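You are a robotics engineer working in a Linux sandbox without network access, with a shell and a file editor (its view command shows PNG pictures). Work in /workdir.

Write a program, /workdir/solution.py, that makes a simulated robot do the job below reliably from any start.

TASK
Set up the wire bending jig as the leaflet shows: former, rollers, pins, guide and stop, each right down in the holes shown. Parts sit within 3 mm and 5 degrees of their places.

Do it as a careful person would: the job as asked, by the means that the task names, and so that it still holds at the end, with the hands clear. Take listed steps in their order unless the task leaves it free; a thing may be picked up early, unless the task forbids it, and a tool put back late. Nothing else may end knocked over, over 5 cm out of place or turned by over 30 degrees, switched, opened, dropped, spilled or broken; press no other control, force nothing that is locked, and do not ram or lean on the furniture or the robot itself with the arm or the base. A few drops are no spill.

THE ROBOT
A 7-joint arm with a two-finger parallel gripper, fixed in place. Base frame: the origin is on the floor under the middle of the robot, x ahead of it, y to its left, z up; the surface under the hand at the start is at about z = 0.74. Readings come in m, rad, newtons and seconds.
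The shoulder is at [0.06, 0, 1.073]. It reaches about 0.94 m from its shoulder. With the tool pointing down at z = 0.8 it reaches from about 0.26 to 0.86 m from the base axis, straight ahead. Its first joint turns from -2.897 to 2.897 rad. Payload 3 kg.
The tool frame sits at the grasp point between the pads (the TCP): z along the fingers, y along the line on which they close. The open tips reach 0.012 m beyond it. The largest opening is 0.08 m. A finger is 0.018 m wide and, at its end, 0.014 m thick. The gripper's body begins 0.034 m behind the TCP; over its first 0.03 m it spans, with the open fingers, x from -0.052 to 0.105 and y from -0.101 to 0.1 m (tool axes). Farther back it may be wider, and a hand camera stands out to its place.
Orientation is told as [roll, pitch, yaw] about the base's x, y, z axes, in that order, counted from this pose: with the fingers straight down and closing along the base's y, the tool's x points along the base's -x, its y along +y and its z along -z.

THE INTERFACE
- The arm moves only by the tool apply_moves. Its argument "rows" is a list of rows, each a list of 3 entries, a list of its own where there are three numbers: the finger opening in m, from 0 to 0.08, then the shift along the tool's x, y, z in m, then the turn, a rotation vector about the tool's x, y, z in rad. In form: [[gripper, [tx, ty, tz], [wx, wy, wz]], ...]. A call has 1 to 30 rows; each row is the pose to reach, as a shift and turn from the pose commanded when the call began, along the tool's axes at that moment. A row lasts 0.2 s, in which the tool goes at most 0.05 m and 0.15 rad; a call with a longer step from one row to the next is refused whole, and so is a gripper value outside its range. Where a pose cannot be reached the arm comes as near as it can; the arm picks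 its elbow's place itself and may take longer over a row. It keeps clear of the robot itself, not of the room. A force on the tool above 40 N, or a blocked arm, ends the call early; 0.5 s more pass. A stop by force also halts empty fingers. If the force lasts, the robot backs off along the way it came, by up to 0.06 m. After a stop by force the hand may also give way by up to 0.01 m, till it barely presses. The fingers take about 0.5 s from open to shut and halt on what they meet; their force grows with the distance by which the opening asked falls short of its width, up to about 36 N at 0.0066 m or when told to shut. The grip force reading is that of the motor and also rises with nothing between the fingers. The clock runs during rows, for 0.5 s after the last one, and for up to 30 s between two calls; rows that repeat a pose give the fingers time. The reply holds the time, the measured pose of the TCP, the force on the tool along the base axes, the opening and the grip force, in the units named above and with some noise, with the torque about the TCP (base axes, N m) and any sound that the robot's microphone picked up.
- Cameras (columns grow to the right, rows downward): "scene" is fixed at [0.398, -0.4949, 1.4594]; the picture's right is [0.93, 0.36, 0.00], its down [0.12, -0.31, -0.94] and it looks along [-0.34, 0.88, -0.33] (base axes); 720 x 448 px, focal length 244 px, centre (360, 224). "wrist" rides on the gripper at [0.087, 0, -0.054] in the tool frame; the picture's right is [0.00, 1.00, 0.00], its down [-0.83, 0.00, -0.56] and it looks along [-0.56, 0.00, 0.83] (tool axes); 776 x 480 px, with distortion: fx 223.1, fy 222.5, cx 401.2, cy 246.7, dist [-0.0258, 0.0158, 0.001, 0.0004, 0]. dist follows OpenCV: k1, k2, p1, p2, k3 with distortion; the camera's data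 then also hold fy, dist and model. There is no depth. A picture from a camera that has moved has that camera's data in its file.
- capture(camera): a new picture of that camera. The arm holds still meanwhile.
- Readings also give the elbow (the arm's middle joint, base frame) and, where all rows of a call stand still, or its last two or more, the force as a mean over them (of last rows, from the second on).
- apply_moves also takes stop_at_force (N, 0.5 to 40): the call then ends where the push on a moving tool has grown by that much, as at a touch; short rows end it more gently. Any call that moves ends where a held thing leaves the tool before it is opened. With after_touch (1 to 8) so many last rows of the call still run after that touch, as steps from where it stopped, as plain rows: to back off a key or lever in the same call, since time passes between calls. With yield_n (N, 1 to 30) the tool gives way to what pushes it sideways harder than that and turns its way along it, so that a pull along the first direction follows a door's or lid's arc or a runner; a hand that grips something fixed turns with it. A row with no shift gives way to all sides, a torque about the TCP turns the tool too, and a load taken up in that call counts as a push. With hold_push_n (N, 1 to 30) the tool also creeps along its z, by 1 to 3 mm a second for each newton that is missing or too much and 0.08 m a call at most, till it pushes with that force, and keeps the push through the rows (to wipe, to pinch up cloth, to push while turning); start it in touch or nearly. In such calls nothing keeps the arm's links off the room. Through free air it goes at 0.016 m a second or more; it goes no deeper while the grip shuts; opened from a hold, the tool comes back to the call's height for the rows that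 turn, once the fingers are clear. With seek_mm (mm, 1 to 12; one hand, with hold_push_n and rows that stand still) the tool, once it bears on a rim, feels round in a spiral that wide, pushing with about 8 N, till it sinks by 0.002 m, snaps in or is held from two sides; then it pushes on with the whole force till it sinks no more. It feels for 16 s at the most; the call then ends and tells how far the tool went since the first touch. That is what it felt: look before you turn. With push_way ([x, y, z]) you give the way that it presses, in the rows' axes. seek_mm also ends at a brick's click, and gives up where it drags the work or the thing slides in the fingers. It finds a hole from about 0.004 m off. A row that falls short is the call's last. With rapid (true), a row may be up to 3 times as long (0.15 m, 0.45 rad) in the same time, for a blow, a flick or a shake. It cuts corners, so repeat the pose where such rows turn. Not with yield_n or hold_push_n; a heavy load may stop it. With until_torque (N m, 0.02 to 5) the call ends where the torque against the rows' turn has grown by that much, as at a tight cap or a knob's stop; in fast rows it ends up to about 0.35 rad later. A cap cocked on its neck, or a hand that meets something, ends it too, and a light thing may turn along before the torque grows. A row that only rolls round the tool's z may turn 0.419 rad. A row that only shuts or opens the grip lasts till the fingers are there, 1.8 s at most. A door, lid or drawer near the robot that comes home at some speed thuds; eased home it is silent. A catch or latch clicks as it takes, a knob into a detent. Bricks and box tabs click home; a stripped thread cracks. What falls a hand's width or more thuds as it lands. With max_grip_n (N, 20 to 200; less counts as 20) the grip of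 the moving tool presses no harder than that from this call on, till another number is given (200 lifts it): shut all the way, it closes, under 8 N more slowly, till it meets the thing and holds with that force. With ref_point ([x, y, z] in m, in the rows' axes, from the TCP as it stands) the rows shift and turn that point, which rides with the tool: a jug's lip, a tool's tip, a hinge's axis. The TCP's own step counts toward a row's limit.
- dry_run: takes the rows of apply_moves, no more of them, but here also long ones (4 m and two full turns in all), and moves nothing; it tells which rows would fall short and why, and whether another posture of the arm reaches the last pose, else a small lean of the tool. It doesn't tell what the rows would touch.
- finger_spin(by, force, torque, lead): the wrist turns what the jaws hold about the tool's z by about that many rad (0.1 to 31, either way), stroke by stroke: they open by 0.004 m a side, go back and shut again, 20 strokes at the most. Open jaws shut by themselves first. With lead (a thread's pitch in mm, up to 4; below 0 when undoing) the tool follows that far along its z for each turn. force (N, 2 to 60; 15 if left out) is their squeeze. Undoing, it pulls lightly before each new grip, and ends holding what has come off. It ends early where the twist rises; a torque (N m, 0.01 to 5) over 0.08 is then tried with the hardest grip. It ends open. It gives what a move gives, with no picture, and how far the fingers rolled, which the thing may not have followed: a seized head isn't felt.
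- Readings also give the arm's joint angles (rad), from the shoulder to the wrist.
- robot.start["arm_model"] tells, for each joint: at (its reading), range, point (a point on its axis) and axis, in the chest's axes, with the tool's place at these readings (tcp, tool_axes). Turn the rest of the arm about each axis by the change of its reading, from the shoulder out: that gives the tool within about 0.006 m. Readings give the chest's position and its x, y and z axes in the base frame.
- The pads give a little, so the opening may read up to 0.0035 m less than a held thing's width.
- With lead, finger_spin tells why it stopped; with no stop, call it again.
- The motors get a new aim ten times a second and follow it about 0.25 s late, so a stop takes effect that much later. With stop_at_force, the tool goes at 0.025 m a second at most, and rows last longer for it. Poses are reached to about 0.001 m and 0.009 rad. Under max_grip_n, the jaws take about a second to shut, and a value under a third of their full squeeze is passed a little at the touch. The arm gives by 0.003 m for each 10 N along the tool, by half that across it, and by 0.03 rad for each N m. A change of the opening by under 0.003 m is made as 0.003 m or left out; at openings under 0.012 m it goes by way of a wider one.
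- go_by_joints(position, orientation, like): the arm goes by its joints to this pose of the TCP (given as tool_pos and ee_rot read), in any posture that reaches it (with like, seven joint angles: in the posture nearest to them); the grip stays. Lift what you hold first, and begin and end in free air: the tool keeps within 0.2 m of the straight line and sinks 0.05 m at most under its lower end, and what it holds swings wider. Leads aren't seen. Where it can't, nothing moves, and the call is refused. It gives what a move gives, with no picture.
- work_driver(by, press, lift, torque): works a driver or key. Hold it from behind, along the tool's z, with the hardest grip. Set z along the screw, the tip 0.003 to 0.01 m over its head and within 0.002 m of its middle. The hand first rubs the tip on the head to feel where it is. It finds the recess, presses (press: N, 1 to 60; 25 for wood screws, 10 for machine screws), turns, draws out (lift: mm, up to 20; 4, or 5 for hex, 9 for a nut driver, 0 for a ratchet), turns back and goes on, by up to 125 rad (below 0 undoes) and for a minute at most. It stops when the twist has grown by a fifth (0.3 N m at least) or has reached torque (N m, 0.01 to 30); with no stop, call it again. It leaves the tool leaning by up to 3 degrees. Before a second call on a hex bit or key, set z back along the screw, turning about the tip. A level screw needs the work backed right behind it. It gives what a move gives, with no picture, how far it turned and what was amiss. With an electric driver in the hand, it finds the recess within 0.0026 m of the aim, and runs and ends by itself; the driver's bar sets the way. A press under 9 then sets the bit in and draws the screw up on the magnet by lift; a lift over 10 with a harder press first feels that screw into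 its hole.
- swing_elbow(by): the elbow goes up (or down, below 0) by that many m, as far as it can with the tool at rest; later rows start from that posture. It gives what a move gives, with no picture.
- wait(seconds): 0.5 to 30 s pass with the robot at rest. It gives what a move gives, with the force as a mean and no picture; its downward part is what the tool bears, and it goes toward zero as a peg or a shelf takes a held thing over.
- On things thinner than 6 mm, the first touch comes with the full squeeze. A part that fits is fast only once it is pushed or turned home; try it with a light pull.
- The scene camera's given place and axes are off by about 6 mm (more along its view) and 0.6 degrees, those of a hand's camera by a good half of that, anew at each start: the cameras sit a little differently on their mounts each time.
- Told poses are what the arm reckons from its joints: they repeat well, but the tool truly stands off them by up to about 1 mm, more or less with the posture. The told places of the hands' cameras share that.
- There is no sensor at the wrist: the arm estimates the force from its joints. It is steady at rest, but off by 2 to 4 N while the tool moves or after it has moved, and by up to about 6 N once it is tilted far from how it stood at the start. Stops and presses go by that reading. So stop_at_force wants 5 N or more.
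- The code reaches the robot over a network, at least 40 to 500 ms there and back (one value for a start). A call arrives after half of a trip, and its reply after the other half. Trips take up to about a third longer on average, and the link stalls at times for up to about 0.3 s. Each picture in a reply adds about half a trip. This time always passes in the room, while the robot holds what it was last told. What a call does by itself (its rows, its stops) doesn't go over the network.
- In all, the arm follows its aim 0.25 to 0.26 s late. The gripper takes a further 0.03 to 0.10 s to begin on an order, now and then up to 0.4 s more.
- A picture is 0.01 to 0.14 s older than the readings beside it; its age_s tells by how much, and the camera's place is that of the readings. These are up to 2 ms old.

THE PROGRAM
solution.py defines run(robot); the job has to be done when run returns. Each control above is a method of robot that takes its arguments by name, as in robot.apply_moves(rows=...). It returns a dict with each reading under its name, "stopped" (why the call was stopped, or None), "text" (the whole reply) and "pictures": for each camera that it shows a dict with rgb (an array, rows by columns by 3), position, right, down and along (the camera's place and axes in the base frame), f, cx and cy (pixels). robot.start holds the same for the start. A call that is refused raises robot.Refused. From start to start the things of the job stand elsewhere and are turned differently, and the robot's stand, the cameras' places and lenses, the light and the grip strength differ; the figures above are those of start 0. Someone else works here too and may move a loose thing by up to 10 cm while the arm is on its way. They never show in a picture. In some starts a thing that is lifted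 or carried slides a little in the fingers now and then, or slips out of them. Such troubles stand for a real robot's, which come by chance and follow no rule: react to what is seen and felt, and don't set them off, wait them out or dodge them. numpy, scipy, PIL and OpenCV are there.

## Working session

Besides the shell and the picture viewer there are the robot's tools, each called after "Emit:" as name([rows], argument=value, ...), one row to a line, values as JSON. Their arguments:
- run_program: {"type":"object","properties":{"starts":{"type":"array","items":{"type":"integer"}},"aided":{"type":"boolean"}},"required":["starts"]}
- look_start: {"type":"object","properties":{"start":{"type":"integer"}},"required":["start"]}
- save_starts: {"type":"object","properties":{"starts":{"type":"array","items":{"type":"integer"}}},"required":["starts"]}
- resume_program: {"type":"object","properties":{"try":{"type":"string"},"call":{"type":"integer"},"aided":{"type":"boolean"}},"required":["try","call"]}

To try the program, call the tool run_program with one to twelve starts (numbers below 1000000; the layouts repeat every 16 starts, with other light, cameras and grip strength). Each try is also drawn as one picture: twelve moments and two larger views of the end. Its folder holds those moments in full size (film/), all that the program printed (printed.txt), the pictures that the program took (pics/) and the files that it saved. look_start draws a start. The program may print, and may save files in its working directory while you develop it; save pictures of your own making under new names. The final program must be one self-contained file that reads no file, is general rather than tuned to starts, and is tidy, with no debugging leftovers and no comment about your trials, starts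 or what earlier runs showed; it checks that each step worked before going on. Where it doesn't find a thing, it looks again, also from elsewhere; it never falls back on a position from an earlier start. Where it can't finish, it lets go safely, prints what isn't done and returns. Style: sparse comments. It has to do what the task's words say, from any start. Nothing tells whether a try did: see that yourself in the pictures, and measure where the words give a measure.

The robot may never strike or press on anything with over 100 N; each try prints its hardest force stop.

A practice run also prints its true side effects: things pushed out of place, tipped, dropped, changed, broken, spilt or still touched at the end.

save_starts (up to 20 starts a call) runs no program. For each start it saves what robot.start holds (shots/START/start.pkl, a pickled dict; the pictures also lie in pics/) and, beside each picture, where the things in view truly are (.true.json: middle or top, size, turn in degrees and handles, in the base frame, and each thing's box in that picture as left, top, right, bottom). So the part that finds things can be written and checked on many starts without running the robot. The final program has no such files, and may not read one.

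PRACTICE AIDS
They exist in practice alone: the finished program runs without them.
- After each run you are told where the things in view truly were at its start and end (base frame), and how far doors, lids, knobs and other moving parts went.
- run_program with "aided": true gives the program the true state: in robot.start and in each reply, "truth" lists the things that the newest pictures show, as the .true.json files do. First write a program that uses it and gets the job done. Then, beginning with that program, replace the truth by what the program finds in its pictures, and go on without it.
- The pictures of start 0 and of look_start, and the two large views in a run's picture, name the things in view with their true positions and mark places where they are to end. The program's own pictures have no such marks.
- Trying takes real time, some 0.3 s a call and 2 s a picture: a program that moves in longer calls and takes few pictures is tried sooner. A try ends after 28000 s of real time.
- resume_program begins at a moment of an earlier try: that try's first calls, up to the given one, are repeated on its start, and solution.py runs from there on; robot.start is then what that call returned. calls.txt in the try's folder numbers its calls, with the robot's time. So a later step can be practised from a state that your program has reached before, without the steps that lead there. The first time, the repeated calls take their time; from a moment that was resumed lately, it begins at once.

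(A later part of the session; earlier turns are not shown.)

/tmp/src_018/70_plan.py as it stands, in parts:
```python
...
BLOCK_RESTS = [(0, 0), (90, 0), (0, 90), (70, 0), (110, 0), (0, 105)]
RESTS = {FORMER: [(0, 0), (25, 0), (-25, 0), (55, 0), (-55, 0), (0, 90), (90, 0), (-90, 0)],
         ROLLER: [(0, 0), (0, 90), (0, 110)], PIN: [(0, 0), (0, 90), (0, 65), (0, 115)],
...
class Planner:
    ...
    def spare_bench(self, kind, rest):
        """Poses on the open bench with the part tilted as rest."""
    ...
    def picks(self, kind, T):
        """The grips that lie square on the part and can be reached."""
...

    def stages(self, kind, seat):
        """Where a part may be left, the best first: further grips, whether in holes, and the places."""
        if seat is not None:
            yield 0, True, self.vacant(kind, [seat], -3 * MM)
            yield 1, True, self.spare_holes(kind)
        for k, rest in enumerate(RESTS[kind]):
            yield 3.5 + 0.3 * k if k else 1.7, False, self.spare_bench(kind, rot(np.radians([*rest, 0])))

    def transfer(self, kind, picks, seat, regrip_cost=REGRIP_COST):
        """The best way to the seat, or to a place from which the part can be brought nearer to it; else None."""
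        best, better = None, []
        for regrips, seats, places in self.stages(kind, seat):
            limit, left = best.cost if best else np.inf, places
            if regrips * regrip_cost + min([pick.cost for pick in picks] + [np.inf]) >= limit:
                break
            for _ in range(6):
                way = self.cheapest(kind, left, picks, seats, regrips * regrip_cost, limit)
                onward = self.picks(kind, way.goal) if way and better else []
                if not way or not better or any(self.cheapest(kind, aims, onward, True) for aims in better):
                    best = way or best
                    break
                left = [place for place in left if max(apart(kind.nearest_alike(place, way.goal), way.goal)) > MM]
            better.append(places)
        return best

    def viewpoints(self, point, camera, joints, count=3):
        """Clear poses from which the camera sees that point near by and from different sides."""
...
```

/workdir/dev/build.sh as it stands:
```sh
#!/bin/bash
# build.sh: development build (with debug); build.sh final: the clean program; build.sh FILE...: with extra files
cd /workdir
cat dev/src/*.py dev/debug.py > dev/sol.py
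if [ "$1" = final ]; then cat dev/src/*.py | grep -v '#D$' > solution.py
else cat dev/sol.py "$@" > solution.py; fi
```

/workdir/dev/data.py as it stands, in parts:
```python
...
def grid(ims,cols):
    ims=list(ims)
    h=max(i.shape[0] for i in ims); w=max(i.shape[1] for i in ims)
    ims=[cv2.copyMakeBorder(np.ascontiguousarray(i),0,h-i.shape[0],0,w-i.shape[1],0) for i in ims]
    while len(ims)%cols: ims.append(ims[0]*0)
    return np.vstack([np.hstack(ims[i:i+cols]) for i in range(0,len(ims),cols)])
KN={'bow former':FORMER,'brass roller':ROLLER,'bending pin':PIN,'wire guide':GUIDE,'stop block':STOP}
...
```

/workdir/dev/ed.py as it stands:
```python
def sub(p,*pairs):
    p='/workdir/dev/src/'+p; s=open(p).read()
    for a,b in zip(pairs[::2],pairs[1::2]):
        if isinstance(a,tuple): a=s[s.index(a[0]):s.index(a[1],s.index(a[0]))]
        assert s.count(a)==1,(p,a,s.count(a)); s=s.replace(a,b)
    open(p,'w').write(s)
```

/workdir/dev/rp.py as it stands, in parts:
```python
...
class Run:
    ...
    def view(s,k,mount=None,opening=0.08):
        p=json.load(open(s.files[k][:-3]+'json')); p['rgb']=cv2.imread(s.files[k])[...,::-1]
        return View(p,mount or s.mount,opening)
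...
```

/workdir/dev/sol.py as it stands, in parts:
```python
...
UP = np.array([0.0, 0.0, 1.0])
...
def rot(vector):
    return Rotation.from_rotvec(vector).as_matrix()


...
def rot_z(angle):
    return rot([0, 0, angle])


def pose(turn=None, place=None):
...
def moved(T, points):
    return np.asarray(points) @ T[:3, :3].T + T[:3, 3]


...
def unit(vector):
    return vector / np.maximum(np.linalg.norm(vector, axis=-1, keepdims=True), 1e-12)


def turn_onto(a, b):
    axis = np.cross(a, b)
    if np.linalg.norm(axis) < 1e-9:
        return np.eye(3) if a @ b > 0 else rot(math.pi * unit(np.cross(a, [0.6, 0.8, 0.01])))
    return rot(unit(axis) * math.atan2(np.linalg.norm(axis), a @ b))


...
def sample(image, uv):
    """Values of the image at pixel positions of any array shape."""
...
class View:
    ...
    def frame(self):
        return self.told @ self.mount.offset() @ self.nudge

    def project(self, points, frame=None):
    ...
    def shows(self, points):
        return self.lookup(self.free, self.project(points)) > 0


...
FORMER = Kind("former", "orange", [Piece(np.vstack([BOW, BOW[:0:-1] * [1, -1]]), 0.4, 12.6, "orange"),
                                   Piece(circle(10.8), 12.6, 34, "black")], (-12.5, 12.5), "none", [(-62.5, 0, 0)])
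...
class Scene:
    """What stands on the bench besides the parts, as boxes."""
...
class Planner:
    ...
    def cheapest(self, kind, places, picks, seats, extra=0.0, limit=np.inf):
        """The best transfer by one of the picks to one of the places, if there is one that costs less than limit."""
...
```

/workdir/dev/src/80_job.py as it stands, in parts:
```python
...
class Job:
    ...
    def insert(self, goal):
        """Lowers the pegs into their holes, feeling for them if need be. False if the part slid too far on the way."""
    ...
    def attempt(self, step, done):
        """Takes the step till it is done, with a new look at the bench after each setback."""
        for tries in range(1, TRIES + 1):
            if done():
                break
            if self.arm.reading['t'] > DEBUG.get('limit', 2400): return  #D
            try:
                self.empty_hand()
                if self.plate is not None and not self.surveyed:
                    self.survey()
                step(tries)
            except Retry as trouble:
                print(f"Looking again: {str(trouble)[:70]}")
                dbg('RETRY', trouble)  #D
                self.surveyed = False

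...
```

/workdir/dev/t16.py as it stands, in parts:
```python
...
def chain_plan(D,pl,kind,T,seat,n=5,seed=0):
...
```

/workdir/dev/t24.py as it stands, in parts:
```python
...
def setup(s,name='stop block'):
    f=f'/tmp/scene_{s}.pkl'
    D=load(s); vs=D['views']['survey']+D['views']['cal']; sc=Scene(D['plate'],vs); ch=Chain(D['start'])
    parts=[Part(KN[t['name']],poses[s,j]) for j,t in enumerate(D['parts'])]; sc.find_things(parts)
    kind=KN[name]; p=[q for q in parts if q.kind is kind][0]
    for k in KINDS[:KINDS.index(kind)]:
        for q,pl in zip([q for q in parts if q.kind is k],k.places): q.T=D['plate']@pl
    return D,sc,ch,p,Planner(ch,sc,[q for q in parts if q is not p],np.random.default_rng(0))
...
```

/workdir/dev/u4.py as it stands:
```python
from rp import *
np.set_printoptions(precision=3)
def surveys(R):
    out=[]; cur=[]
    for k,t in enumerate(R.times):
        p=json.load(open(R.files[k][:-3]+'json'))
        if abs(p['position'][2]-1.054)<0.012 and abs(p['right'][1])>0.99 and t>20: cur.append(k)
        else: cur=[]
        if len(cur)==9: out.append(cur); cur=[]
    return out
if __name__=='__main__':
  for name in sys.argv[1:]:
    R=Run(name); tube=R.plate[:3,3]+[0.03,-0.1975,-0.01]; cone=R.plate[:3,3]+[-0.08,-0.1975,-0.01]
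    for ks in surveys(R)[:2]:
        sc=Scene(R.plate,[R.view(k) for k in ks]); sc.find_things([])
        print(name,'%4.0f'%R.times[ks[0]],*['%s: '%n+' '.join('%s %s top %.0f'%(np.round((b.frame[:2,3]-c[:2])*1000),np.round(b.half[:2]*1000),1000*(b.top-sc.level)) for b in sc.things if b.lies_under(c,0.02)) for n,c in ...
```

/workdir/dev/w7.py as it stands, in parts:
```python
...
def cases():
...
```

```bash
cd /workdir && cat > /tmp/e5.py <<'EOF'
import sys; sys.path.insert(0,'dev')
from ed import sub
sub('70_plan.py',
'def stages(self, kind, seat):','def stages(self, kind, seat, lying):',
'''rot(np.radians([*rest, 0])))
''','''rot(np.radians([*rest, 0])))
        yield 7, False, self.spare_bench(kind, lying[:3, :3])
''',
'''        for regrips, seats, places in self.stages(kind, seat):
''','''        for regrips, seats, places in self.stages(kind, seat, picks[0].tool @ picks[0].hold) if picks else []:
''',
'min([pick.cost for pick in picks] + [np.inf])','min(pick.cost for pick in picks)')
sub('80_job.py',
'''            except Retry as trouble:
                print(f"Looking again''','''            except (Retry, self.arm.robot.Refused) as trouble:
                print(f"Looking again''')
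EOF
python /tmp/e5.py; bash dev/build.sh; cat > dev/w8.py <<'EOF'
from w7 import *
for s,D,sc,pl,kind,T,seat in cases():
    if pl.picks(kind,T) or s==31:
        o,ok=chain_plan(D,pl,kind,T,seat); print(s,kind.name,ok,' | '.join(o),flush=True)
print(pl.viewpoints(np.array([1.3,0,0.75]),D['mount'].told,np.zeros(7)).shape)
EOF
python dev/w8.py
```

```text
18 former False NONE t133 3s
21 former True t180 c9.49 w65+12 20(+54,cam-0.3) r5.5 ask0 -> bench[ 0.47 -0.3 ] t180 20(+144,cam-0.3) 1.2s | t180 c14.61 w52+12 30(-126,cam-0.5) r12.0 ask0 -> bench[0.47 0.25] t90 60(+30,cam+0.9) 1.5s | t90 c4.84 w22+12 25(-150,cam-0.4) r12.0 ask0 -> hole[-75.  38.] 65(+90,cam+0.9) 2.0s | t0 c0.05 w22+12  0(-180,cam+0.0) r12.0 ask0 -> seat  0(-180,cam+0.0) 1.4s
23 former True t90 c9.18 w22+12  7(+123,cam+0.1) r0.1 ask0 -> bench[0.45 0.15] t90  7(+33,cam+0.1) 1.7s | t90 c1.59 w22+12 60(-19,cam+0.9) r1.9 ask0 -> seat 30(-75,cam-0.5) 0.2s
27 guide True t180 c8.78 w19+12  0(+172,cam-0.0) r8.3 ask0 -> bench[ 0.41 -0.35] t180  0(-152,cam-0.0) 1.1s | t180 c12.59 w43+12 50(-131,cam+0.8) r4.6 ask0 -> bench[ 0.42 -0.2 ] t110 20(+150,cam-0.3) 1.4s | t110 c14.50 w43+12 20(-30,cam+0.3) r3.4 ask0 -> bench[ 0.42 -0.2 ] t90  0(+60,cam+0.0) 1.7s | t90 c10.22 w43+12 20(-30,cam-0.3) r0.6 ask0 -> bench[0.41 0.26] t0 70(+120,cam+0.9) 1.7s | t0 c0.17 w43+12  0(-180,cam+0.0) r12.0 ask0 -> seat  0(-180,cam+0.0) 0.5s
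29 former True t180 c9.03 w65+12 10(+126,cam-0.2) r12.0 ask0 -> bench[0.47 0.01] t180 10(-174,cam-0.2) 1.3s | t180 c14.66 w52+12 30(-84,cam-0.5) r12.0 ask0 -> bench[ 0.49 -0.1 ] t90 60(-0,cam+0.9) 2.1s | t90 c5.63 w22+12 33(-156,cam-0.5) r10.8 ask0 -> hole[-75. -38.] 60(+75,cam+0.9) 2.6s | t0 c0.05 w22+12  0(-180,cam+0.0) r12.0 ask0 -> seat  0(-180,cam+0.0) 1.5s
31 former False NONE t180 1s
31 roller True ASKEW t0 c2.79 w16+24 33(+106,cam-0.4) r0.4 ask22 -> seat 26(+167,cam-0.4) 5.3s
(0, 4, 4)
```

```bash
cd /workdir && cat > dev/w9.py <<'EOF'
from w7 import *
from scipy.spatial import ConvexHull
s,D,sc,pl,kind,T,seat=next(cases())
print('up in part',T[2,:3])
P=pl.picks(kind,T)
for p in sorted(P,key=lambda p:p.cost)[::3]: print('%.2f'%p.cost,tuple(p.handle),'tool z in part',p.hold[2,:3],'y',p.hold[1,:3])
for r,seats,places in pl.stages(kind,seat,T):
    w=pl.cheapest(kind,places,P,seats); print(r,len(places),w and (w.cost,w.goal[2,:3]))
H=ConvexHull(kind.corners); com=np.array([-0.002,0,0.009]); out=[]
for eq in H.equations:
    n=eq[:3]; foot=com-n*(n@com+eq[3])
    if (H.equations[:,:3]@foot+H.equations[:,3]).max()<1e-6 and all(n@m<0.999 for m in out): out.append(n); print('rest up',-n,'h %.1f'%(-(n@com+eq[3])*1000))
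EOF
python dev/w9.py
```

```text
up in part [ 0.73  0.07 -0.68]
0.68 (5, 5, None, 0, 64.6, 0.5) tool z in part [-0.77  0.    0.64] y [0. 1. 0.]
0.73 (5, 5, None, 0, 64.6, 0.5) tool z in part [-0.5   0.    0.87] y [0. 1. 0.]
0.78 (5, 5, None, 0, 64.6, 0.5) tool z in part [-0.87  0.    0.5 ] y [-0. -1.  0.]
0.82 (5, 5, None, 0, 64.6, 0.5) tool z in part [-0.5   0.    0.87] y [-0. -1.  0.]
0.85 (5, 5, None, 0, 64.6, 0.5) tool z in part [-0.87  0.    0.5 ] y [0. 1. 0.]
0.91 (5, 5, None, 0, 64.6, 0.5) tool z in part [-0.77  0.    0.64] y [-0. -1.  0.]
0.96 (5, 5, None, 0, 64.6, 0.5) tool z in part [-0.94  0.    0.34] y [0. 1. 0.]
0.99 (5, 5, None, 0, 64.6, 0.5) tool z in part [-0.34  0.    0.94] y [-0. -1.  0.]
1.04 (5, 5, None, 0, 64.6, 0.5) tool z in part [-0.94  0.    0.34] y [-0. -1.  0.]
1.08 (5, 5, None, 0, 64.6, 0.5) tool z in part [-0.5   0.    0.87] y [0. 1. 0.]
1.13 (5, 5, None, 0, 64.6, 0.5) tool z in part [-0.87  0.    0.5 ] y [-0. -1.  0.]
1.17 (5, 5, None, 0, 64.6, 0.5) tool z in part [-0.5   0.    0.87] y [-0. -1.  0.]
0 1 None
1 88 None
1.7 36 None
3.8 36 None
4.1 36 None
4.4 36 None
4.7 36 None
5.0 36 None
5.3 36 None
5.6 36 None
7 36 (np.float64(0.8505418506799618), array([ 0.73,  0.07, -0.68]))
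rest up [-0.89 -0.   -0.46] h 22.8
rest up [-0.    0.71 -0.71] h 25.3
rest up [ 0.   -0.71 -0.71] h 25.3
rest up [-0.48  0.4  -0.78] h 27.2
rest up [-0.48 -0.4  -0.78] h 27.2
rest up [ 0.19  0.63 -0.75] h 25.5
rest up [ 0.07  0.68 -0.73] h 25.4
rest up [ 0.73  0.07 -0.68] h 23.4
rest up [ 0.73 -0.07 -0.68] h 23.4
rest up [0.71 0.07 0.7 ] h 26.3
rest up [0.67 0.18 0.72] h 26.2
rest up [ 0.71 -0.07  0.7 ] h 26.3
rest up [ 0.67 -0.18  0.72] h 26.2
rest up [ 0.19 -0.63 -0.75] h 25.5
rest up [ 0.07 -0.68 -0.73] h 25.4
rest up [-1. -0. -0.] h 23.8
rest up [-0.  1. -0.] h 32.3
rest up [-0.    0.45  0.9 ] h 22.1
rest up [ 0. -1.  0.] h 32.3
rest up [-0.   -0.45  0.9 ] h 22.1
rest up [1.   0.09 0.  ] h 28.4
rest up [ 1.   -0.09  0.  ] h 28.4
rest up [-0. -0.  1.] h 22.5
rest up [ 0. -0. -1.] h 25.0
```

```bash
cd /workdir && cat > /tmp/e6.py <<'EOF'
import sys; sys.path.insert(0,'dev')
from ed import sub
sub('70_plan.py','(-55, 0), (0, 90), (90, 0), (-90, 0)]','(-55, 0), (0, -45), (0, 90), (90, 0), (-90, 0), (0, -90)]')
EOF
python /tmp/e6.py; bash dev/build.sh; cat > dev/w10.py <<'EOF'
# every resting pose of every kind on the open bench
from t24 import *
from t16 import chain_plan
from scipy.spatial import ConvexHull
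for name,kind in KN.items():
    D,sc,ch,p,pl=setup(22,name)
    H=ConvexHull(kind.corners); com=kind.middle if kind is not FORMER else np.array([-0.002,0,0.009]); out=[]
    for eq in H.equations:
        n=eq[:3]; foot=com-n*(n@com+eq[3])
        key=np.array([n[0] if kind is FORMER else abs(n[0]),abs(n[1]),n[2]]) if kind.symmetry!='round' else np.array([np.hypot(*n[:2]),0,n[2]])
        if (H.equations[:,:3]@foot+H.equations[:,3]).max()<1e-6 and all(key@m<0.99 for m in out):
            out.append(key); R=rot_z(1.0)@turn_onto(n,-UP); T=pose(R,[0.45,0.05,sc.level-(kind.corners@R.T)[:,2].min()])
            o,ok=chain_plan(D,pl,kind,T,D['plate']@kind.places[0],n=6)
            print(kind.name,-n,ok,' | '.join(x[:16]+x[x.find('->'):][:7] for x in o),flush=True)
EOF
python dev/w10.py
```

```text
former [-0.89 -0.   -0.46] True t117 c7.01 w22+1-> benc | t90 c1.20 w22+12-> seat
former [-0.    0.71 -0.71] True t135 c6.88 w52+1-> benc | t55 c0.45 w22+12-> seat
former [-0.48  0.4  -0.78] True t141 c10.11 w52+-> benc | t90 c3.70 w22+12-> hole | t0 c0.05 w22+12 -> seat
former [ 0.19  0.63 -0.75] True t138 c7.55 w52+1-> benc | t55 c0.46 w22+12-> seat
former [ 0.73  0.07 -0.68] True t133 c7.69 w65+1-> benc | t45 c0.45 w22+12-> seat
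former [0.71 0.07 0.7 ] True t46 c0.65 w22+12-> seat
former [-1. -0. -0.] True t90 c1.22 w22+12-> seat
former [-0.  1. -0.] True t90 c0.97 w22+12-> seat
former [-0.    0.45  0.9 ] True t26 c0.21 w22+12-> seat
former [1.   0.09 0.  ] True t90 c1.51 w22+12-> seat
former [-0. -0.  1.] True t0 c0.07 w22+12 -> seat
former [ 0. -0. -1.] True t180 c8.74 w52+1-> benc | t90 c3.70 w22+12-> hole | t0 c0.05 w22+12 -> seat
roller [-0.93  0.09 -0.35] True t111 c5.03 w31+1-> benc | t90 c1.23 w16+12-> seat
roller [ 0. -0.  1.] True t0 c0.11 w16+12 -> seat
roller [ 0. -0. -1.] True t180 c5.95 w31+1-> benc | t110 c9.54 w31+1-> benc | t90 c1.23 w16+12-> seat
pin [-0.88  0.47 -0.  ] True t90 c2.99 w15+12-> hole | t0 c0.12 w15+12 -> seat
pin [ 0. -0.  1.] True t0 c0.07 w15+12 -> seat
pin [-0.  0. -1.] True t180 c6.27 w15+1-> benc | t115 c10.08 w15+-> benc | t90 c1.61 w15+12-> seat
guide [-0.  1. -0.] True t90 c4.22 w43+12-> benc | t0 c0.14 w43+12 -> seat
guide [-1. -0. -0.] True t90 c2.00 w19+12-> seat
guide [-0. -0. -1.] True t180 c6.91 w43+1-> benc | t110 c9.95 w43+1-> benc | t90 c7.64 w43+12-> benc | t0 c0.14 w43+12 -> seat
guide [0. 0. 1.] True t0 c0.15 w43+12 -> seat
stop [-0.  1. -0.] True t90 c4.22 w43+12-> benc | t0 c0.22 w43+12 -> seat
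stop [-1. -0. -0.] True t90 c2.83 w19+12-> hole | t0 c0.38 w43+12 -> seat
stop [-0. -0. -1.] True t180 c6.91 w43+1-> benc | t110 c9.95 w43+1-> benc | t90 c7.64 w43+12-> benc | t0 c0.22 w43+12 -> seat
stop [0. 0. 1.] True t0 c0.23 w43+12 -> seat
```

Emit:
run_program(starts=[52,48,50,51,54,55,56,57,59,60,61,63])

```text
start 52: the program ran to its end; ended at 842 s after 469 calls; force stops 0; side effects: none; picture: runs/019_start52/film.png
truly, at the start (base frame, m): bow former middle [0.785, 0.36, 0.768], turned -90.0 degrees; brass roller middle [0.847, 0.249, 0.764], turned 86.0 degrees; brass roller middle [0.766, 0.296, 0.761], turned -21.0 degrees; bending pin middle [0.673, 0.299, 0.758], turned 33.0 degrees; bending pin middle [0.665, 0.208, 0.768], turned -90.0 degrees; wire guide middle [0.718, 0.426, 0.761], turned 152.0 degrees; stop block middle [0.511, 0.257, 0.761], turned -154.0 degrees
truly, at the end (base frame, m): bow former middle [0.725, -0.021, 0.77], turned -90.0 degrees; brass roller middle [0.775, -0.063, 0.77], turned 65.0 degrees; brass roller middle [0.675, -0.063, 0.77], turned 114.0 degrees; bending pin middle [0.7, -0.113, 0.77], turned -59.0 degrees; bending pin middle [0.75, -0.113, 0.77], turned -132.0 degrees; wire guide middle [0.763, -0.163, 0.767], turned 0.0 degrees; stop block middle [0.688, -0.188, 0.767], turned 0.0 degrees; feeder cone middle [0.645, -0.285, 0.757], turned -90.0 degrees; mesh tube middle [0.755, -0.285, 0.795], turned -90.0 degrees
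Looking again: stopped in row 9: the held thing left the tool; the commanded pose is 
Looking again: stopped in row 11: the held thing left the tool; the commanded pose is
Looking again: the arm fell short
The jig is set up.

start 48: the program ran to its end; ended at 674 s after 355 calls; force stops 0; side effects: none; picture: runs/019_start48/film.png
truly, at the start (base frame, m): bow former middle [0.839, 0.437, 0.764], turned 88.0 degrees; brass roller middle [0.773, 0.263, 0.755], turned 94.0 degrees; brass roller middle [0.688, 0.345, 0.762], turned -140.0 degrees; bending pin middle [0.465, 0.355, 0.764], turned 145.0 degrees; bending pin middle [0.578, 0.336, 0.764], turned -151.0 degrees; wire guide middle [0.61, 0.405, 0.765], turned -90.0 degrees; stop block middle [0.356, 0.355, 0.761], turned 134.0 degrees; mesh tube middle [0.655, -0.235, 0.795], turned -90.0 degrees; feeder cone middle [0.545, -0.235, 0.757], turned -90.0 degrees
truly, at the end (base frame, m): bow former middle [0.625, 0.029, 0.77], turned -90.0 degrees; brass roller middle [0.575, -0.013, 0.77], turned 57.0 degrees; brass roller middle [0.675, -0.013, 0.77], turned 136.0 degrees; bending pin middle [0.6, -0.063, 0.77], turned 106.0 degrees; bending pin middle [0.65, -0.063, 0.77], turned 160.0 degrees; wire guide middle [0.663, -0.113, 0.767], turned 180.0 degrees; stop block middle [0.588, -0.138, 0.767], turned 0.0 degrees; feeder cone middle [0.545, -0.235, 0.757], turned -90.0 degrees; mesh tube middle [0.655, -0.235, 0.795], turned -90.0 degrees
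Looking again: the former is not in the fingers as it should be
The jig is set up.

start 50: the program ran to its end; ended at 857 s after 388 calls; force stops 0; side effects: none; picture: runs/019_start50/film.png
truly, at the start (base frame, m): bow former middle [0.685, 0.16, 0.768], turned -90.0 degrees; brass roller middle [0.663, -0.069, 0.755], turned 169.0 degrees; brass roller middle [0.635, 0.036, 0.768], turned -90.0 degrees; bending pin middle [0.475, 0.095, 0.764], turned -71.0 degrees; bending pin middle [0.561, -0.065, 0.764], turned 153.0 degrees; wire guide middle [0.616, 0.095, 0.761], turned 4.0 degrees; stop block middle [0.74, 0.216, 0.761], turned -168.0 degrees
truly, at the end (base frame, m): bow former middle [0.625, -0.221, 0.77], turned -90.0 degrees; brass roller middle [0.575, -0.263, 0.77], turned -3.0 degrees; brass roller middle [0.675, -0.263, 0.77], turned -130.0 degrees; bending pin middle [0.6, -0.313, 0.77], turned -108.0 degrees; bending pin middle [0.65, -0.313, 0.77], turned 137.0 degrees; wire guide middle [0.663, -0.363, 0.767], turned -180.0 degrees; stop block middle [0.587, -0.388, 0.767], turned 0.0 degrees; feeder cone middle [0.545, -0.485, 0.757], turned -90.0 degrees; mesh tube middle [0.655, -0.485, 0.795], turned -90.0 degrees
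Looking again: stopped in row 9: the held thing left the tool; the commanded pose is 
Looking again: stopped in row 5: the held thing left the tool; the commanded pose is 
The jig is set up.

start 51: the program ran to its end; ended at 600 s after 316 calls; force stops 0; side effects: none; picture: runs/019_start51/film.png
truly, at the start (base frame, m): bow former middle [0.685, 0.36, 0.768], turned -90.0 degrees; brass roller middle [0.777, 0.197, 0.755], turned -79.0 degrees; brass roller middle [0.599, 0.294, 0.764], turned -82.0 degrees; bending pin middle [0.621, 0.151, 0.764], turned 40.0 degrees; bending pin middle [0.674, 0.1, 0.764], turned 122.0 degrees; wire guide middle [0.61, 0.355, 0.765], turned -90.0 degrees; stop block middle [0.886, 0.332, 0.761], turned -28.0 degrees; scrap tray middle [0.51, 0.555, 0.752], turned -90.0 degrees; wing nut middle [0.395, 0.701, 0.937], turned -90.0 degrees
truly, at the end (base frame, m): bow former middle [0.625, -0.021, 0.77], turned -90.0 degrees; brass roller middle [0.575, -0.063, 0.77], turned -111.0 degrees; brass roller middle [0.675, -0.063, 0.77], turned -142.0 degrees; bending pin middle [0.6, -0.113, 0.77], turned -31.0 degrees; bending pin middle [0.65, -0.113, 0.77], turned 115.0 degrees; wire guide middle [0.663, -0.163, 0.767], turned 180.0 degrees; stop block middle [0.588, -0.188, 0.767], turned -180.0 degrees; feeder cone middle [0.545, -0.285, 0.757], turned -90.0 degrees; mesh tube middle [0.655, -0.285, 0.795], turned -90.0 degrees
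The jig is set up.

start 54: the program ran to its end; ended at 633 s after 288 calls; force stops 0; side effects: none; picture: runs/019_start54/film.png
truly, at the start (base frame, m): bow former middle [0.685, 0.36, 0.768], turned -90.0 degrees; brass roller middle [0.7, 0.167, 0.764], turned -33.0 degrees; brass roller middle [0.667, 0.296, 0.76], turned 124.0 degrees; bending pin middle [0.542, 0.299, 0.758], turned -168.0 degrees; bending pin middle [0.381, 0.188, 0.764], turned -64.0 degrees; wire guide middle [0.643, 0.43, 0.761], turned -45.0 degrees; stop block middle [0.758, 0.26, 0.761], turned 61.0 degrees
truly, at the end (base frame, m): bow former middle [0.625, -0.021, 0.77], turned -90.0 degrees; brass roller middle [0.675, -0.063, 0.77], turned -60.0 degrees; brass roller middle [0.575, -0.063, 0.77], turned 28.0 degrees; bending pin middle [0.6, -0.113, 0.77], turned 93.0 degrees; bending pin middle [0.65, -0.113, 0.77], turned -94.0 degrees; wire guide middle [0.663, -0.163, 0.767], turned 180.0 degrees; stop block middle [0.588, -0.188, 0.767], turned 0.0 degrees; feeder cone middle [0.545, -0.285, 0.757], turned -90.0 degrees; mesh tube middle [0.655, -0.285, 0.795], turned -90.0 degrees
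The jig is set up.

start 55: the program ran to its end; ended at 552 s after 293 calls; force stops 0; side effects: none; picture: runs/019_start55/film.png
truly, at the start (base frame, m): bow former middle [0.685, 0.41, 0.768], turned -90.0 degrees; brass roller middle [0.7, 0.286, 0.768], turned -90.0 degrees; brass roller middle [0.661, 0.343, 0.763], turned 52.0 degrees; bending pin middle [0.409, 0.362, 0.764], turned -119.0 degrees; bending pin middle [0.603, 0.23, 0.764], turned -19.0 degrees; wire guide middle [0.622, 0.479, 0.761], turned -146.0 degrees; stop block middle [0.734, 0.52, 0.761], turned 112.0 degrees; feeder cone middle [0.545, -0.235, 0.757], turned -90.0 degrees; mesh tube middle [0.655, -0.235, 0.795], turned -90.0 degrees
truly, at the end (base frame, m): bow former middle [0.625, 0.029, 0.77], turned -90.0 degrees; brass roller middle [0.675, -0.013, 0.77], turned -133.0 degrees; brass roller middle [0.575, -0.013, 0.77], turned -33.0 degrees; bending pin middle [0.6, -0.063, 0.77], turned -171.0 degrees; bending pin middle [0.65, -0.063, 0.77], turned -51.0 degrees; wire guide middle [0.663, -0.113, 0.767], turned 0.0 degrees; stop block middle [0.588, -0.138, 0.767], turned 1.0 degrees; feeder cone middle [0.545, -0.235, 0.757], turned -90.0 degrees; mesh tube middle [0.655, -0.235, 0.795], turned -90.0 degrees
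The jig is set up.

start 56: the program ran to its end; ended at 598 s after 300 calls; force stops 0; side effects: none; picture: runs/019_start56/film.png
truly, at the start (base frame, m): bow former middle [0.685, 0.26, 0.768], turned -90.0 degrees; brass roller middle [0.722, 0.011, 0.764], turned -130.0 degrees; brass roller middle [0.635, 0.136, 0.768], turned -90.0 degrees; bending pin middle [0.41, 0.139, 0.764], turned -114.0 degrees; bending pin middle [0.581, 0.052, 0.764], turned -175.0 degrees; wire guide middle [0.61, 0.255, 0.765], turned -90.0 degrees; stop block middle [0.876, 0.225, 0.761], turned 31.0 degrees; feeder cone middle [0.545, -0.385, 0.757], turned -90.0 degrees; mesh tube middle [0.655, -0.385, 0.795], turned -90.0 degrees
truly, at the end (base frame, m): bow former middle [0.625, -0.121, 0.77], turned -90.0 degrees; brass roller middle [0.675, -0.163, 0.77], turned -143.0 degrees; brass roller middle [0.575, -0.163, 0.77], turned -92.0 degrees; bending pin middle [0.6, -0.213, 0.77], turned -151.0 degrees; bending pin middle [0.65, -0.213, 0.77], turned 112.0 degrees; wire guide middle [0.663, -0.263, 0.767], turned -180.0 degrees; stop block middle [0.588, -0.288, 0.767], turned 180.0 degrees; feeder cone middle [0.545, -0.385, 0.757], turned -90.0 degrees; mesh tube middle [0.655, -0.385, 0.795], turned -90.0 degrees
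The jig is set up.

start 57: the program ran to its end; ended at 603 s after 331 calls; force stops 0; side effects: none; picture: runs/019_start57/film.png
truly, at the start (base frame, m): bow former middle [0.735, 0.31, 0.768], turned -90.0 degrees; brass roller middle [0.701, 0.074, 0.764], turned -113.0 degrees; brass roller middle [0.645, 0.245, 0.763], turned -172.0 degrees; bending pin middle [0.573, 0.241, 0.764], turned -6.0 degrees; bending pin middle [0.501, -0.02, 0.764], turned 101.0 degrees; wire guide middle [0.66, 0.305, 0.765], turned -90.0 degrees; stop block middle [0.533, 0.177, 0.75], turned 67.0 degrees; feeder cone middle [0.595, -0.335, 0.757], turned -90.0 degrees; mesh tube middle [0.705, -0.335, 0.795], turned -90.0 degrees
truly, at the end (base frame, m): bow former middle [0.675, -0.071, 0.77], turned -90.0 degrees; brass roller middle [0.725, -0.113, 0.77], turned 120.0 degrees; brass roller middle [0.625, -0.113, 0.77], turned 89.0 degrees; bending pin middle [0.65, -0.163, 0.77], turned -48.0 degrees; bending pin middle [0.7, -0.163, 0.77], turned 89.0 degrees; wire guide middle [0.713, -0.213, 0.767], turned 180.0 degrees; stop block middle [0.638, -0.238, 0.767], turned 0.0 degrees; feeder cone middle [0.595, -0.335, 0.757], turned -90.0 degrees; mesh tube middle [0.705, -0.335, 0.795], turned -90.0 degrees
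Looking again: the roller is not where it was
The jig is set up.

start 59: the program ran to its end; ended at 577 s after 314 calls; force stops 0; side effects: none; picture: runs/019_start59/film.png
truly, at the start (base frame, m): bow former middle [0.747, 0.196, 0.765], turned 161.0 degrees; brass roller middle [0.74, 0.058, 0.764], turned 127.0 degrees; brass roller middle [0.596, 0.059, 0.764], turned -142.0 degrees; bending pin middle [0.565, 0.158, 0.768], turned -90.0 degrees; bending pin middle [0.47, -0.047, 0.764], turned 75.0 degrees; wire guide middle [0.636, 0.195, 0.757], turned -180.0 degrees; stop block middle [0.481, 0.107, 0.75], turned -91.0 degrees; feeder cone middle [0.545, -0.385, 0.757], turned -90.0 degrees; mesh tube middle [0.655, -0.385, 0.795], turned -90.0 degrees
truly, at the end (base frame, m): bow former middle [0.625, -0.121, 0.77], turned -90.0 degrees; brass roller middle [0.675, -0.163, 0.77], turned 102.0 degrees; brass roller middle [0.575, -0.163, 0.77], turned -140.0 degrees; bending pin middle [0.6, -0.213, 0.77], turned -117.0 degrees; bending pin middle [0.65, -0.213, 0.77], turned 69.0 degrees; wire guide middle [0.662, -0.263, 0.767], turned 0.0 degrees; stop block middle [0.588, -0.288, 0.767], turned 180.0 degrees; feeder cone middle [0.545, -0.385, 0.757], turned -90.0 degrees; mesh tube middle [0.655, -0.385, 0.795], turned -90.0 degrees
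The jig is set up.

start 60: the program ran to its end; ended at 557 s after 300 calls; force stops 0; side effects: none; picture: runs/019_start60/film.png
truly, at the start (base frame, m): bow former middle [0.712, 0.372, 0.764], turned 55.0 degrees; brass roller middle [0.693, 0.192, 0.76], turned -38.0 degrees; brass roller middle [0.628, 0.195, 0.763], turned -127.0 degrees; bending pin middle [0.469, 0.207, 0.764], turned 33.0 degrees; bending pin middle [0.434, 0.091, 0.764], turned -46.0 degrees; wire guide middle [0.61, 0.255, 0.765], turned -90.0 degrees; stop block middle [0.561, 0.198, 0.765], turned -35.0 degrees
truly, at the end (base frame, m): bow former middle [0.625, -0.121, 0.77], turned -90.0 degrees; brass roller middle [0.675, -0.163, 0.77], turned -154.0 degrees; brass roller middle [0.575, -0.163, 0.77], turned 132.0 degrees; bending pin middle [0.6, -0.213, 0.77], turned -11.0 degrees; bending pin middle [0.65, -0.213, 0.77], turned -73.0 degrees; wire guide middle [0.663, -0.263, 0.767], turned 180.0 degrees; stop block middle [0.588, -0.288, 0.767], turned 180.0 degrees; feeder cone middle [0.545, -0.385, 0.757], turned -90.0 degrees; mesh tube middle [0.655, -0.385, 0.795], turned -90.0 degrees
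The jig is set up.

start 61: the program ran to its end; ended at 751 s after 378 calls; force stops 0; side effects: none; picture: runs/019_start61/film.png
truly, at the start (base frame, m): bow former middle [0.735, 0.36, 0.768], turned -90.0 degrees; brass roller middle [0.732, 0.162, 0.764], turned -143.0 degrees; brass roller middle [0.601, 0.075, 0.764], turned 145.0 degrees; bending pin middle [0.437, 0.165, 0.764], turned 3.0 degrees; bending pin middle [0.488, 0.189, 0.764], turned -46.0 degrees; wire guide middle [0.649, 0.293, 0.757], turned 0.0 degrees; stop block middle [0.421, 0.373, 0.761], turned -126.0 degrees; feeder cone middle [0.595, -0.285, 0.757], turned -90.0 degrees; mesh tube middle [0.705, -0.285, 0.795], turned -90.0 degrees
truly, at the end (base frame, m): bow former middle [0.675, -0.021, 0.77], turned -90.0 degrees; brass roller middle [0.625, -0.063, 0.77], turned -149.0 degrees; brass roller middle [0.725, -0.063, 0.77], turned 85.0 degrees; bending pin middle [0.65, -0.113, 0.77], turned -39.0 degrees; bending pin middle [0.7, -0.113, 0.77], turned -64.0 degrees; wire guide middle [0.713, -0.163, 0.767], turned 0.0 degrees; stop block middle [0.638, -0.188, 0.767], turned 0.0 degrees; feeder cone middle [0.595, -0.285, 0.757], turned -90.0 degrees; mesh tube middle [0.705, -0.285, 0.795], turned -90.0 degrees
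Looking again: the arm fell short
Looking again: stopped in row 10: the held thing left the tool; the commanded pose is
The jig is set up.

start 63: the program ran to its end; ended at 564 s after 313 calls; force stops 0; side effects: none; picture: runs/019_start63/film.png
truly, at the start (base frame, m): bow former middle [0.735, 0.26, 0.768], turned -90.0 degrees; brass roller middle [0.75, 0.136, 0.768], turned -90.0 degrees; brass roller middle [0.713, -0.004, 0.764], turned -9.0 degrees; bending pin middle [0.59, 0.074, 0.764], turned -136.0 degrees; bending pin middle [0.605, 0.015, 0.764], turned 29.0 degrees; wire guide middle [0.657, 0.192, 0.758], turned 3.0 degrees; stop block middle [0.418, 0.018, 0.761], turned 46.0 degrees; feeder cone middle [0.595, -0.385, 0.757], turned -90.0 degrees; mesh tube middle [0.705, -0.385, 0.795], turned -90.0 degrees
truly, at the end (base frame, m): bow former middle [0.675, -0.121, 0.77], turned -89.0 degrees; brass roller middle [0.625, -0.163, 0.77], turned -80.0 degrees; brass roller middle [0.725, -0.163, 0.77], turned -24.0 degrees; bending pin middle [0.65, -0.213, 0.77], turned -156.0 degrees; bending pin middle [0.7, -0.213, 0.77], turned 26.0 degrees; wire guide middle [0.713, -0.263, 0.767], turned 0.0 degrees; stop block middle [0.637, -0.288, 0.767], turned 0.0 degrees; feeder cone middle [0.595, -0.385, 0.757], turned -90.0 degrees; mesh tube middle [0.705, -0.385, 0.795], turned -90.0 degrees
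Looking again: stopped in row 8: the held thing left the tool; the commanded pose is 
The jig is set up.
```

View /workdir/runs/019_start52/film.png

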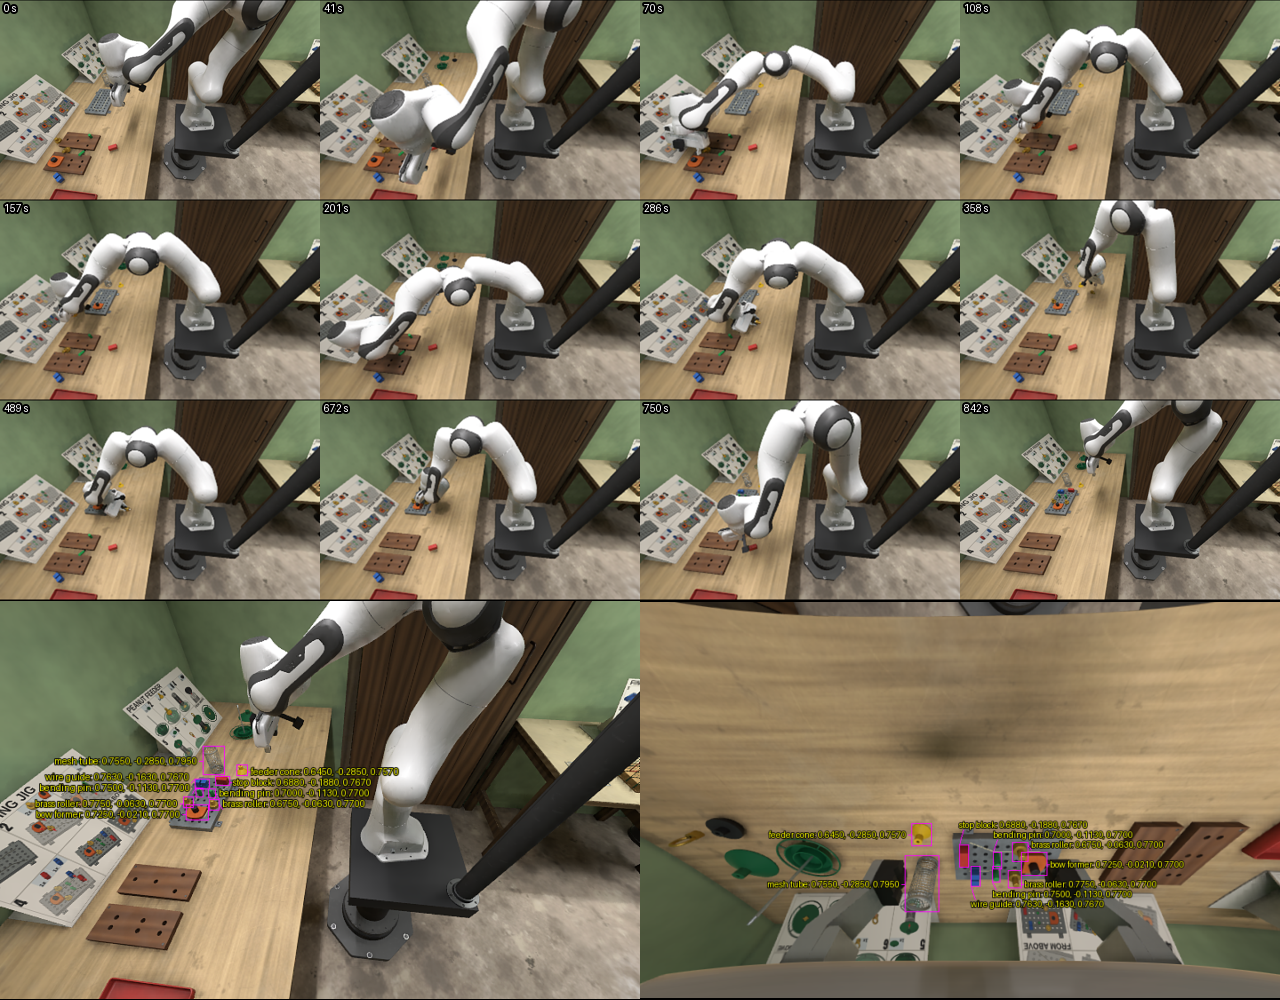

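```bash
cd /workdir; ls runs/019_start52/film; for s in 52 61; do grep -B8 "RETRY the arm fell" runs/019_start$s/debug.txt | cut -c1-260; done; grep -B7 "RETRY the former is not" runs/019_start48/debug.txt | cut -c1-220; grep -B4 -A14 "RETRY the roller is not" runs/019_start57/debug.txt | cut -c1-220
```

```text
00_0s.png
01_41s.png
02_70s.png
03_108s.png
04_157s.png
05_201s.png
06_286s.png
07_358s.png
08_489s.png
09_672s.png
10_750s.png
11_842s.png
 561.0   54  843 align 32 [-0.14  -0.077  0.409] [-0.    -0.     0.001]
 562.2   54  844 trim [ 0.054 -0.045 22.011] [0.    0.009 0.   ]
 563.1   54  846 trim [-0.846 -0.245 17.611] [ 0.002 -0.     0.   ]
 567.3   54  851    lag (np.float64(0.005048815531791841), np.float64(0.004472476415602874)) [-0.024  0.82  -0.162  1.562  0.175  0.773  0.002] t: 567.3 tool_pos: [0.7502, -0.1124, 0.8036] ee_rot: [0.004, 0.0, -0.264] ft_force: [-2.7, 1.0, 12.0] torque: [-0.23
 568.9   54  854    off (np.float64(0.005048815531791841), np.float64(0.004472476415602874)) None
 568.9   54  854 insert pin None [ 0.454 -0.045 -2.089] [-2.4, 1.0, 11.9]
 572.7   54  857    lag (np.float64(0.0060758929889107175), np.float64(0.008944267139713174)) [-0.017  0.759 -0.173  1.573  0.161  0.831  0.01 ] t: 572.7 tool_pos: [0.7492, -0.1126, 0.8376] ee_rot: [0.0, 0.008, -0.264] ft_force: [-1.2, 0.5, -0.9] torque: [-0.0
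 574.2   54  859    off (np.float64(0.006160004305457332), np.float64(0.008944267139713174)) the arm fell short
 574.2   54  859 RETRY the arm fell short
 412.8   36  632 trim [ 0.495  0.427 17.923] [-0.002  0.    -0.002]
 415.6   36  637    off (np.float64(0.016041356329093873), np.float64(0.005228486916093632)) stopped in row 11: the force on the tool
 415.6   36  637 insert guide stopped in row 11: the force o [0.095 0.827 8.723] [-3.2, 2.5, -0.7]
 434.2   36  679    lag (np.float64(0.011264102272262964), np.float64(0.023159564368240904)) [ 0.204  0.84  -0.41   1.735 -0.291  0.597 -1.398] t: 434.2 tool_pos: [0.7128, -0.1564, 0.7803] ee_rot: [0.0, 0.466, 1.566] ft_force: [-2.0, -11.3, 8.0] mean force: [-
 435.9   36  683    off (np.float64(0.011264102272262964), np.float64(0.023159564368240904)) the arm fell short
 435.9   36  683 SEEK [ 0.095  2.027 -2.477] [-1.6, -11.4, 8.0] None
 439.9   36  686    lag (np.float64(0.00872338132596342), np.float64(0.009762826696309785)) [ 0.243  0.761 -0.408  1.773 -0.302  0.644 -1.379] t: 439.9 tool_pos: [0.7123, -0.1314, 0.8109] ee_rot: [-0.003, 0.457, 1.562] ft_force: [-0.9, -0.4, -0.5] torque: [-0.
 441.7   36  688    off (np.float64(0.008782617111426489), np.float64(0.009762826696309785)) the arm fell short
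 441.7   36  688 RETRY the arm fell short
  51.8   10  100    sight stop [0.356 0.355 0.768] fit 0.93
  51.8   10  100 survey [('guide', [0.611, 0.405, 0.772], 0), ('stop', [0.356, 0.355, 0.768], 0), ('roller', [0.689, 0.348, 0.768], 26), ('pin', [0.579, 0.336, 0.771], 0), ('former', [0.839, 0.435, 0.76], 0), ('pin', [0.
  71.8   12  133 examine former fit 0.89 (array([840.183, 441.437, 754.468]), 'tilt 0.0')
  71.8   18  143 PLAN former askew_picks cost 1.65 (0, 24, 12.6, None, 21.6, 0) z [ 0.603  0.082 -0.794] goal [0.626 0.025 0.76 ] tilt 0 True z [-0.604 -0.055 -0.795]
  93.2   18  164 last look agree 0.71 fit 0.78 [ 0.012 -0.052 -0.004]
  99.3   18  171 closed None width 21.1/21.6 29.8 [-0.1, -1.7, 1.6] [ 0.355 -0.071  1.946]
 101.9   19  180   hand score 1.25 fit 0.42 [-0.302  0.392  0.12 ] [ 0.001  0.001 -0.056] width 21.1
 101.9   19  180 RETRY the former is not in the fingers as it should be
 110.1   14  176    off (np.float64(0.0072765669715517565), np.float64(0.0027991805072255303)) stopped in row 16: the force on the tool
 110.1   14  176 insert former stopped in row 16: the force o [ 0.149  0.164 -0.335] [-1.7, 1.0, -1.7]
 113.7   14  184 sits former agree 0.81 fit 0.95 [-0.167 -0.168 -0.448] tilt 0.3
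 134.0   16  212 examine roller fit -0.14 (array([718.031,  38.584, 779.514]), 'tilt 139.8')
 134.0   16  212 RETRY the roller is not where it was
 160.5   18  261    sight roller [ 0.591 -0.331  0.755] fit 0.56
 160.5   18  261    sight roller [0.646 0.243 0.762] fit 0.94
 160.5   19  261    sight roller [0.718 0.013 0.757] fit 0.90
 160.5   19  262    sight roller [ 0.74  -0.008  0.746] fit 0.90
 160.5   19  262    sight pin [0.573 0.24  0.772] fit 0.87
 160.5   19  262    sight pin [ 0.5   -0.022  0.773] fit 0.80
 160.5   20  262    sight pin [ 0.85  -0.612  0.77 ] fit -0.01
 160.5   20  263    sight pin [ 0.707 -0.566  0.754] fit 0.29
 160.5   20  263    sight pin [0.578 0.232 0.746] fit 0.86
 160.5   21  263    sight guide [0.66  0.303 0.775] fit 0.95
 160.5   21  264    sight stop [0.525 0.179 0.756] fit 0.91
 160.5   21  264 survey [('guide', [0.661, 0.304, 0.771], 0), ('roller', [0.647, 0.248, 0.767], 29), ('stop', [0.526, 0.179, 0.75], 90), ('roller', [0.719, 0.018, 0.755], 90), ('pin', [0.574, 0.241, 0.77], 0), ('pin', [0
 177.8   23  285 examine roller fit 0.95 (array([724.777,   2.789, 755.547]), 'tilt 90.0')
 177.8   23  286 PLAN roller picks cost 1.62 (0, 25, 14.4, None, 15.7, 0.1) z [ 0.249 -0.724 -0.643] goal [ 0.725 -0.114  0.76 ] tilt 0 True z [ 0.62  -0.17  -0.766]
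```

```bash
cd /workdir && rm -f v/a.png; cat > dev/w11.py <<'EOF'
from rp import *
from u4 import surveys
names={}
for d in sorted(glob.glob('runs/01[89]_start*')): names[int(d.split('start')[1])%16]=d[5:]
ims=[]
for lay,name in sorted(names.items()):
    R=Run(name); ks=surveys(R)[0]; vs=[R.view(k) for k in ks]; sc=Scene(R.plate,vs)
    L=min(sc.leaflets,key=lambda b:abs(b.frame[1,3]-R.plate[1,3]-0.22)+abs(b.frame[0,3]-R.plate[0,3]-0.33))
    F=L.frame@pose(None,[-L.half[0],0,-L.half[2]])
    ys,zs=np.meshgrid(np.arange(0.01,-0.0,1)+np.arange(0.10,-0.10,-0.0005),np.arange(0.145,-0.005,-0.0005))
    P=moved(F,np.stack([0*ys,ys,zs],-1))
    allv=[R.view(k) for k in range(min(len(R.times),45))]
    def worth(v):
        sub=P[::20,::20]; e=v.frame[:3,3]-P[150,200]
        return v.shows(sub).mean()**6*abs(unit(e)@F[:3,0])/np.linalg.norm(e)**2
    v=max(allv,key=worth); im=sample(v.rgb,v.project(P))[...,::-1].copy()
    cv2.putText(im,str(lay),(4,20),0,0.7,(0,0,255),2); ims.append(im)
cv2.imwrite('v/a.png',grid(ims,4))
EOF
python dev/w11.py; grep -h "hand score" runs/01[789]_start*/debug.txt | awk '{print $6, $8}' | sort -n | head -30 | tr '\n' ';'
```

```text
0.76 0.16;0.98 0.34;1.07 0.49;1.11 0.55;1.17 0.54;1.25 0.42;1.59 0.66;1.70 0.69;1.74 0.66;1.74 0.70;1.75 0.82;1.77 0.65;1.79 0.69;1.80 0.74;1.81 0.71;1.82 0.74;1.83 0.76;1.84 0.79;1.86 0.83;1.88 0.72;1.88 0.72;1.89 0.71;1.89 0.76;1.89 0.77;1.90 0.72;1.90 0.76;1.91 0.73;1.91 0.82;1.92 0.71;1.92 0.75;Traceback (most recent call last):
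  File "/workdir/dev/w11.py", line 10, in <module>
    ys,zs=np.meshgrid(np.arange(0.01,-0.0,1)+np.arange(0.10,-0.10,-0.0005),np.arange(0.145,-0.005,-0.0005))
                      ~~~~~~~~~~~~~~~~~~~~~~^~~~~~~~~~~~~~~~~~~~~~~~~~~~~~
ValueError: operands could not be broadcast together with shapes (0,) (400,) 
```

View /workdir/v/a.png

```text
The path /workdir/v/a.png does not exist. Please provide a valid path.
```

```bash
cd /workdir && sed -i 's/np.arange(0.01,-0.0,1)+//' dev/w11.py && python dev/w11.py
```

```text
(no output)
```

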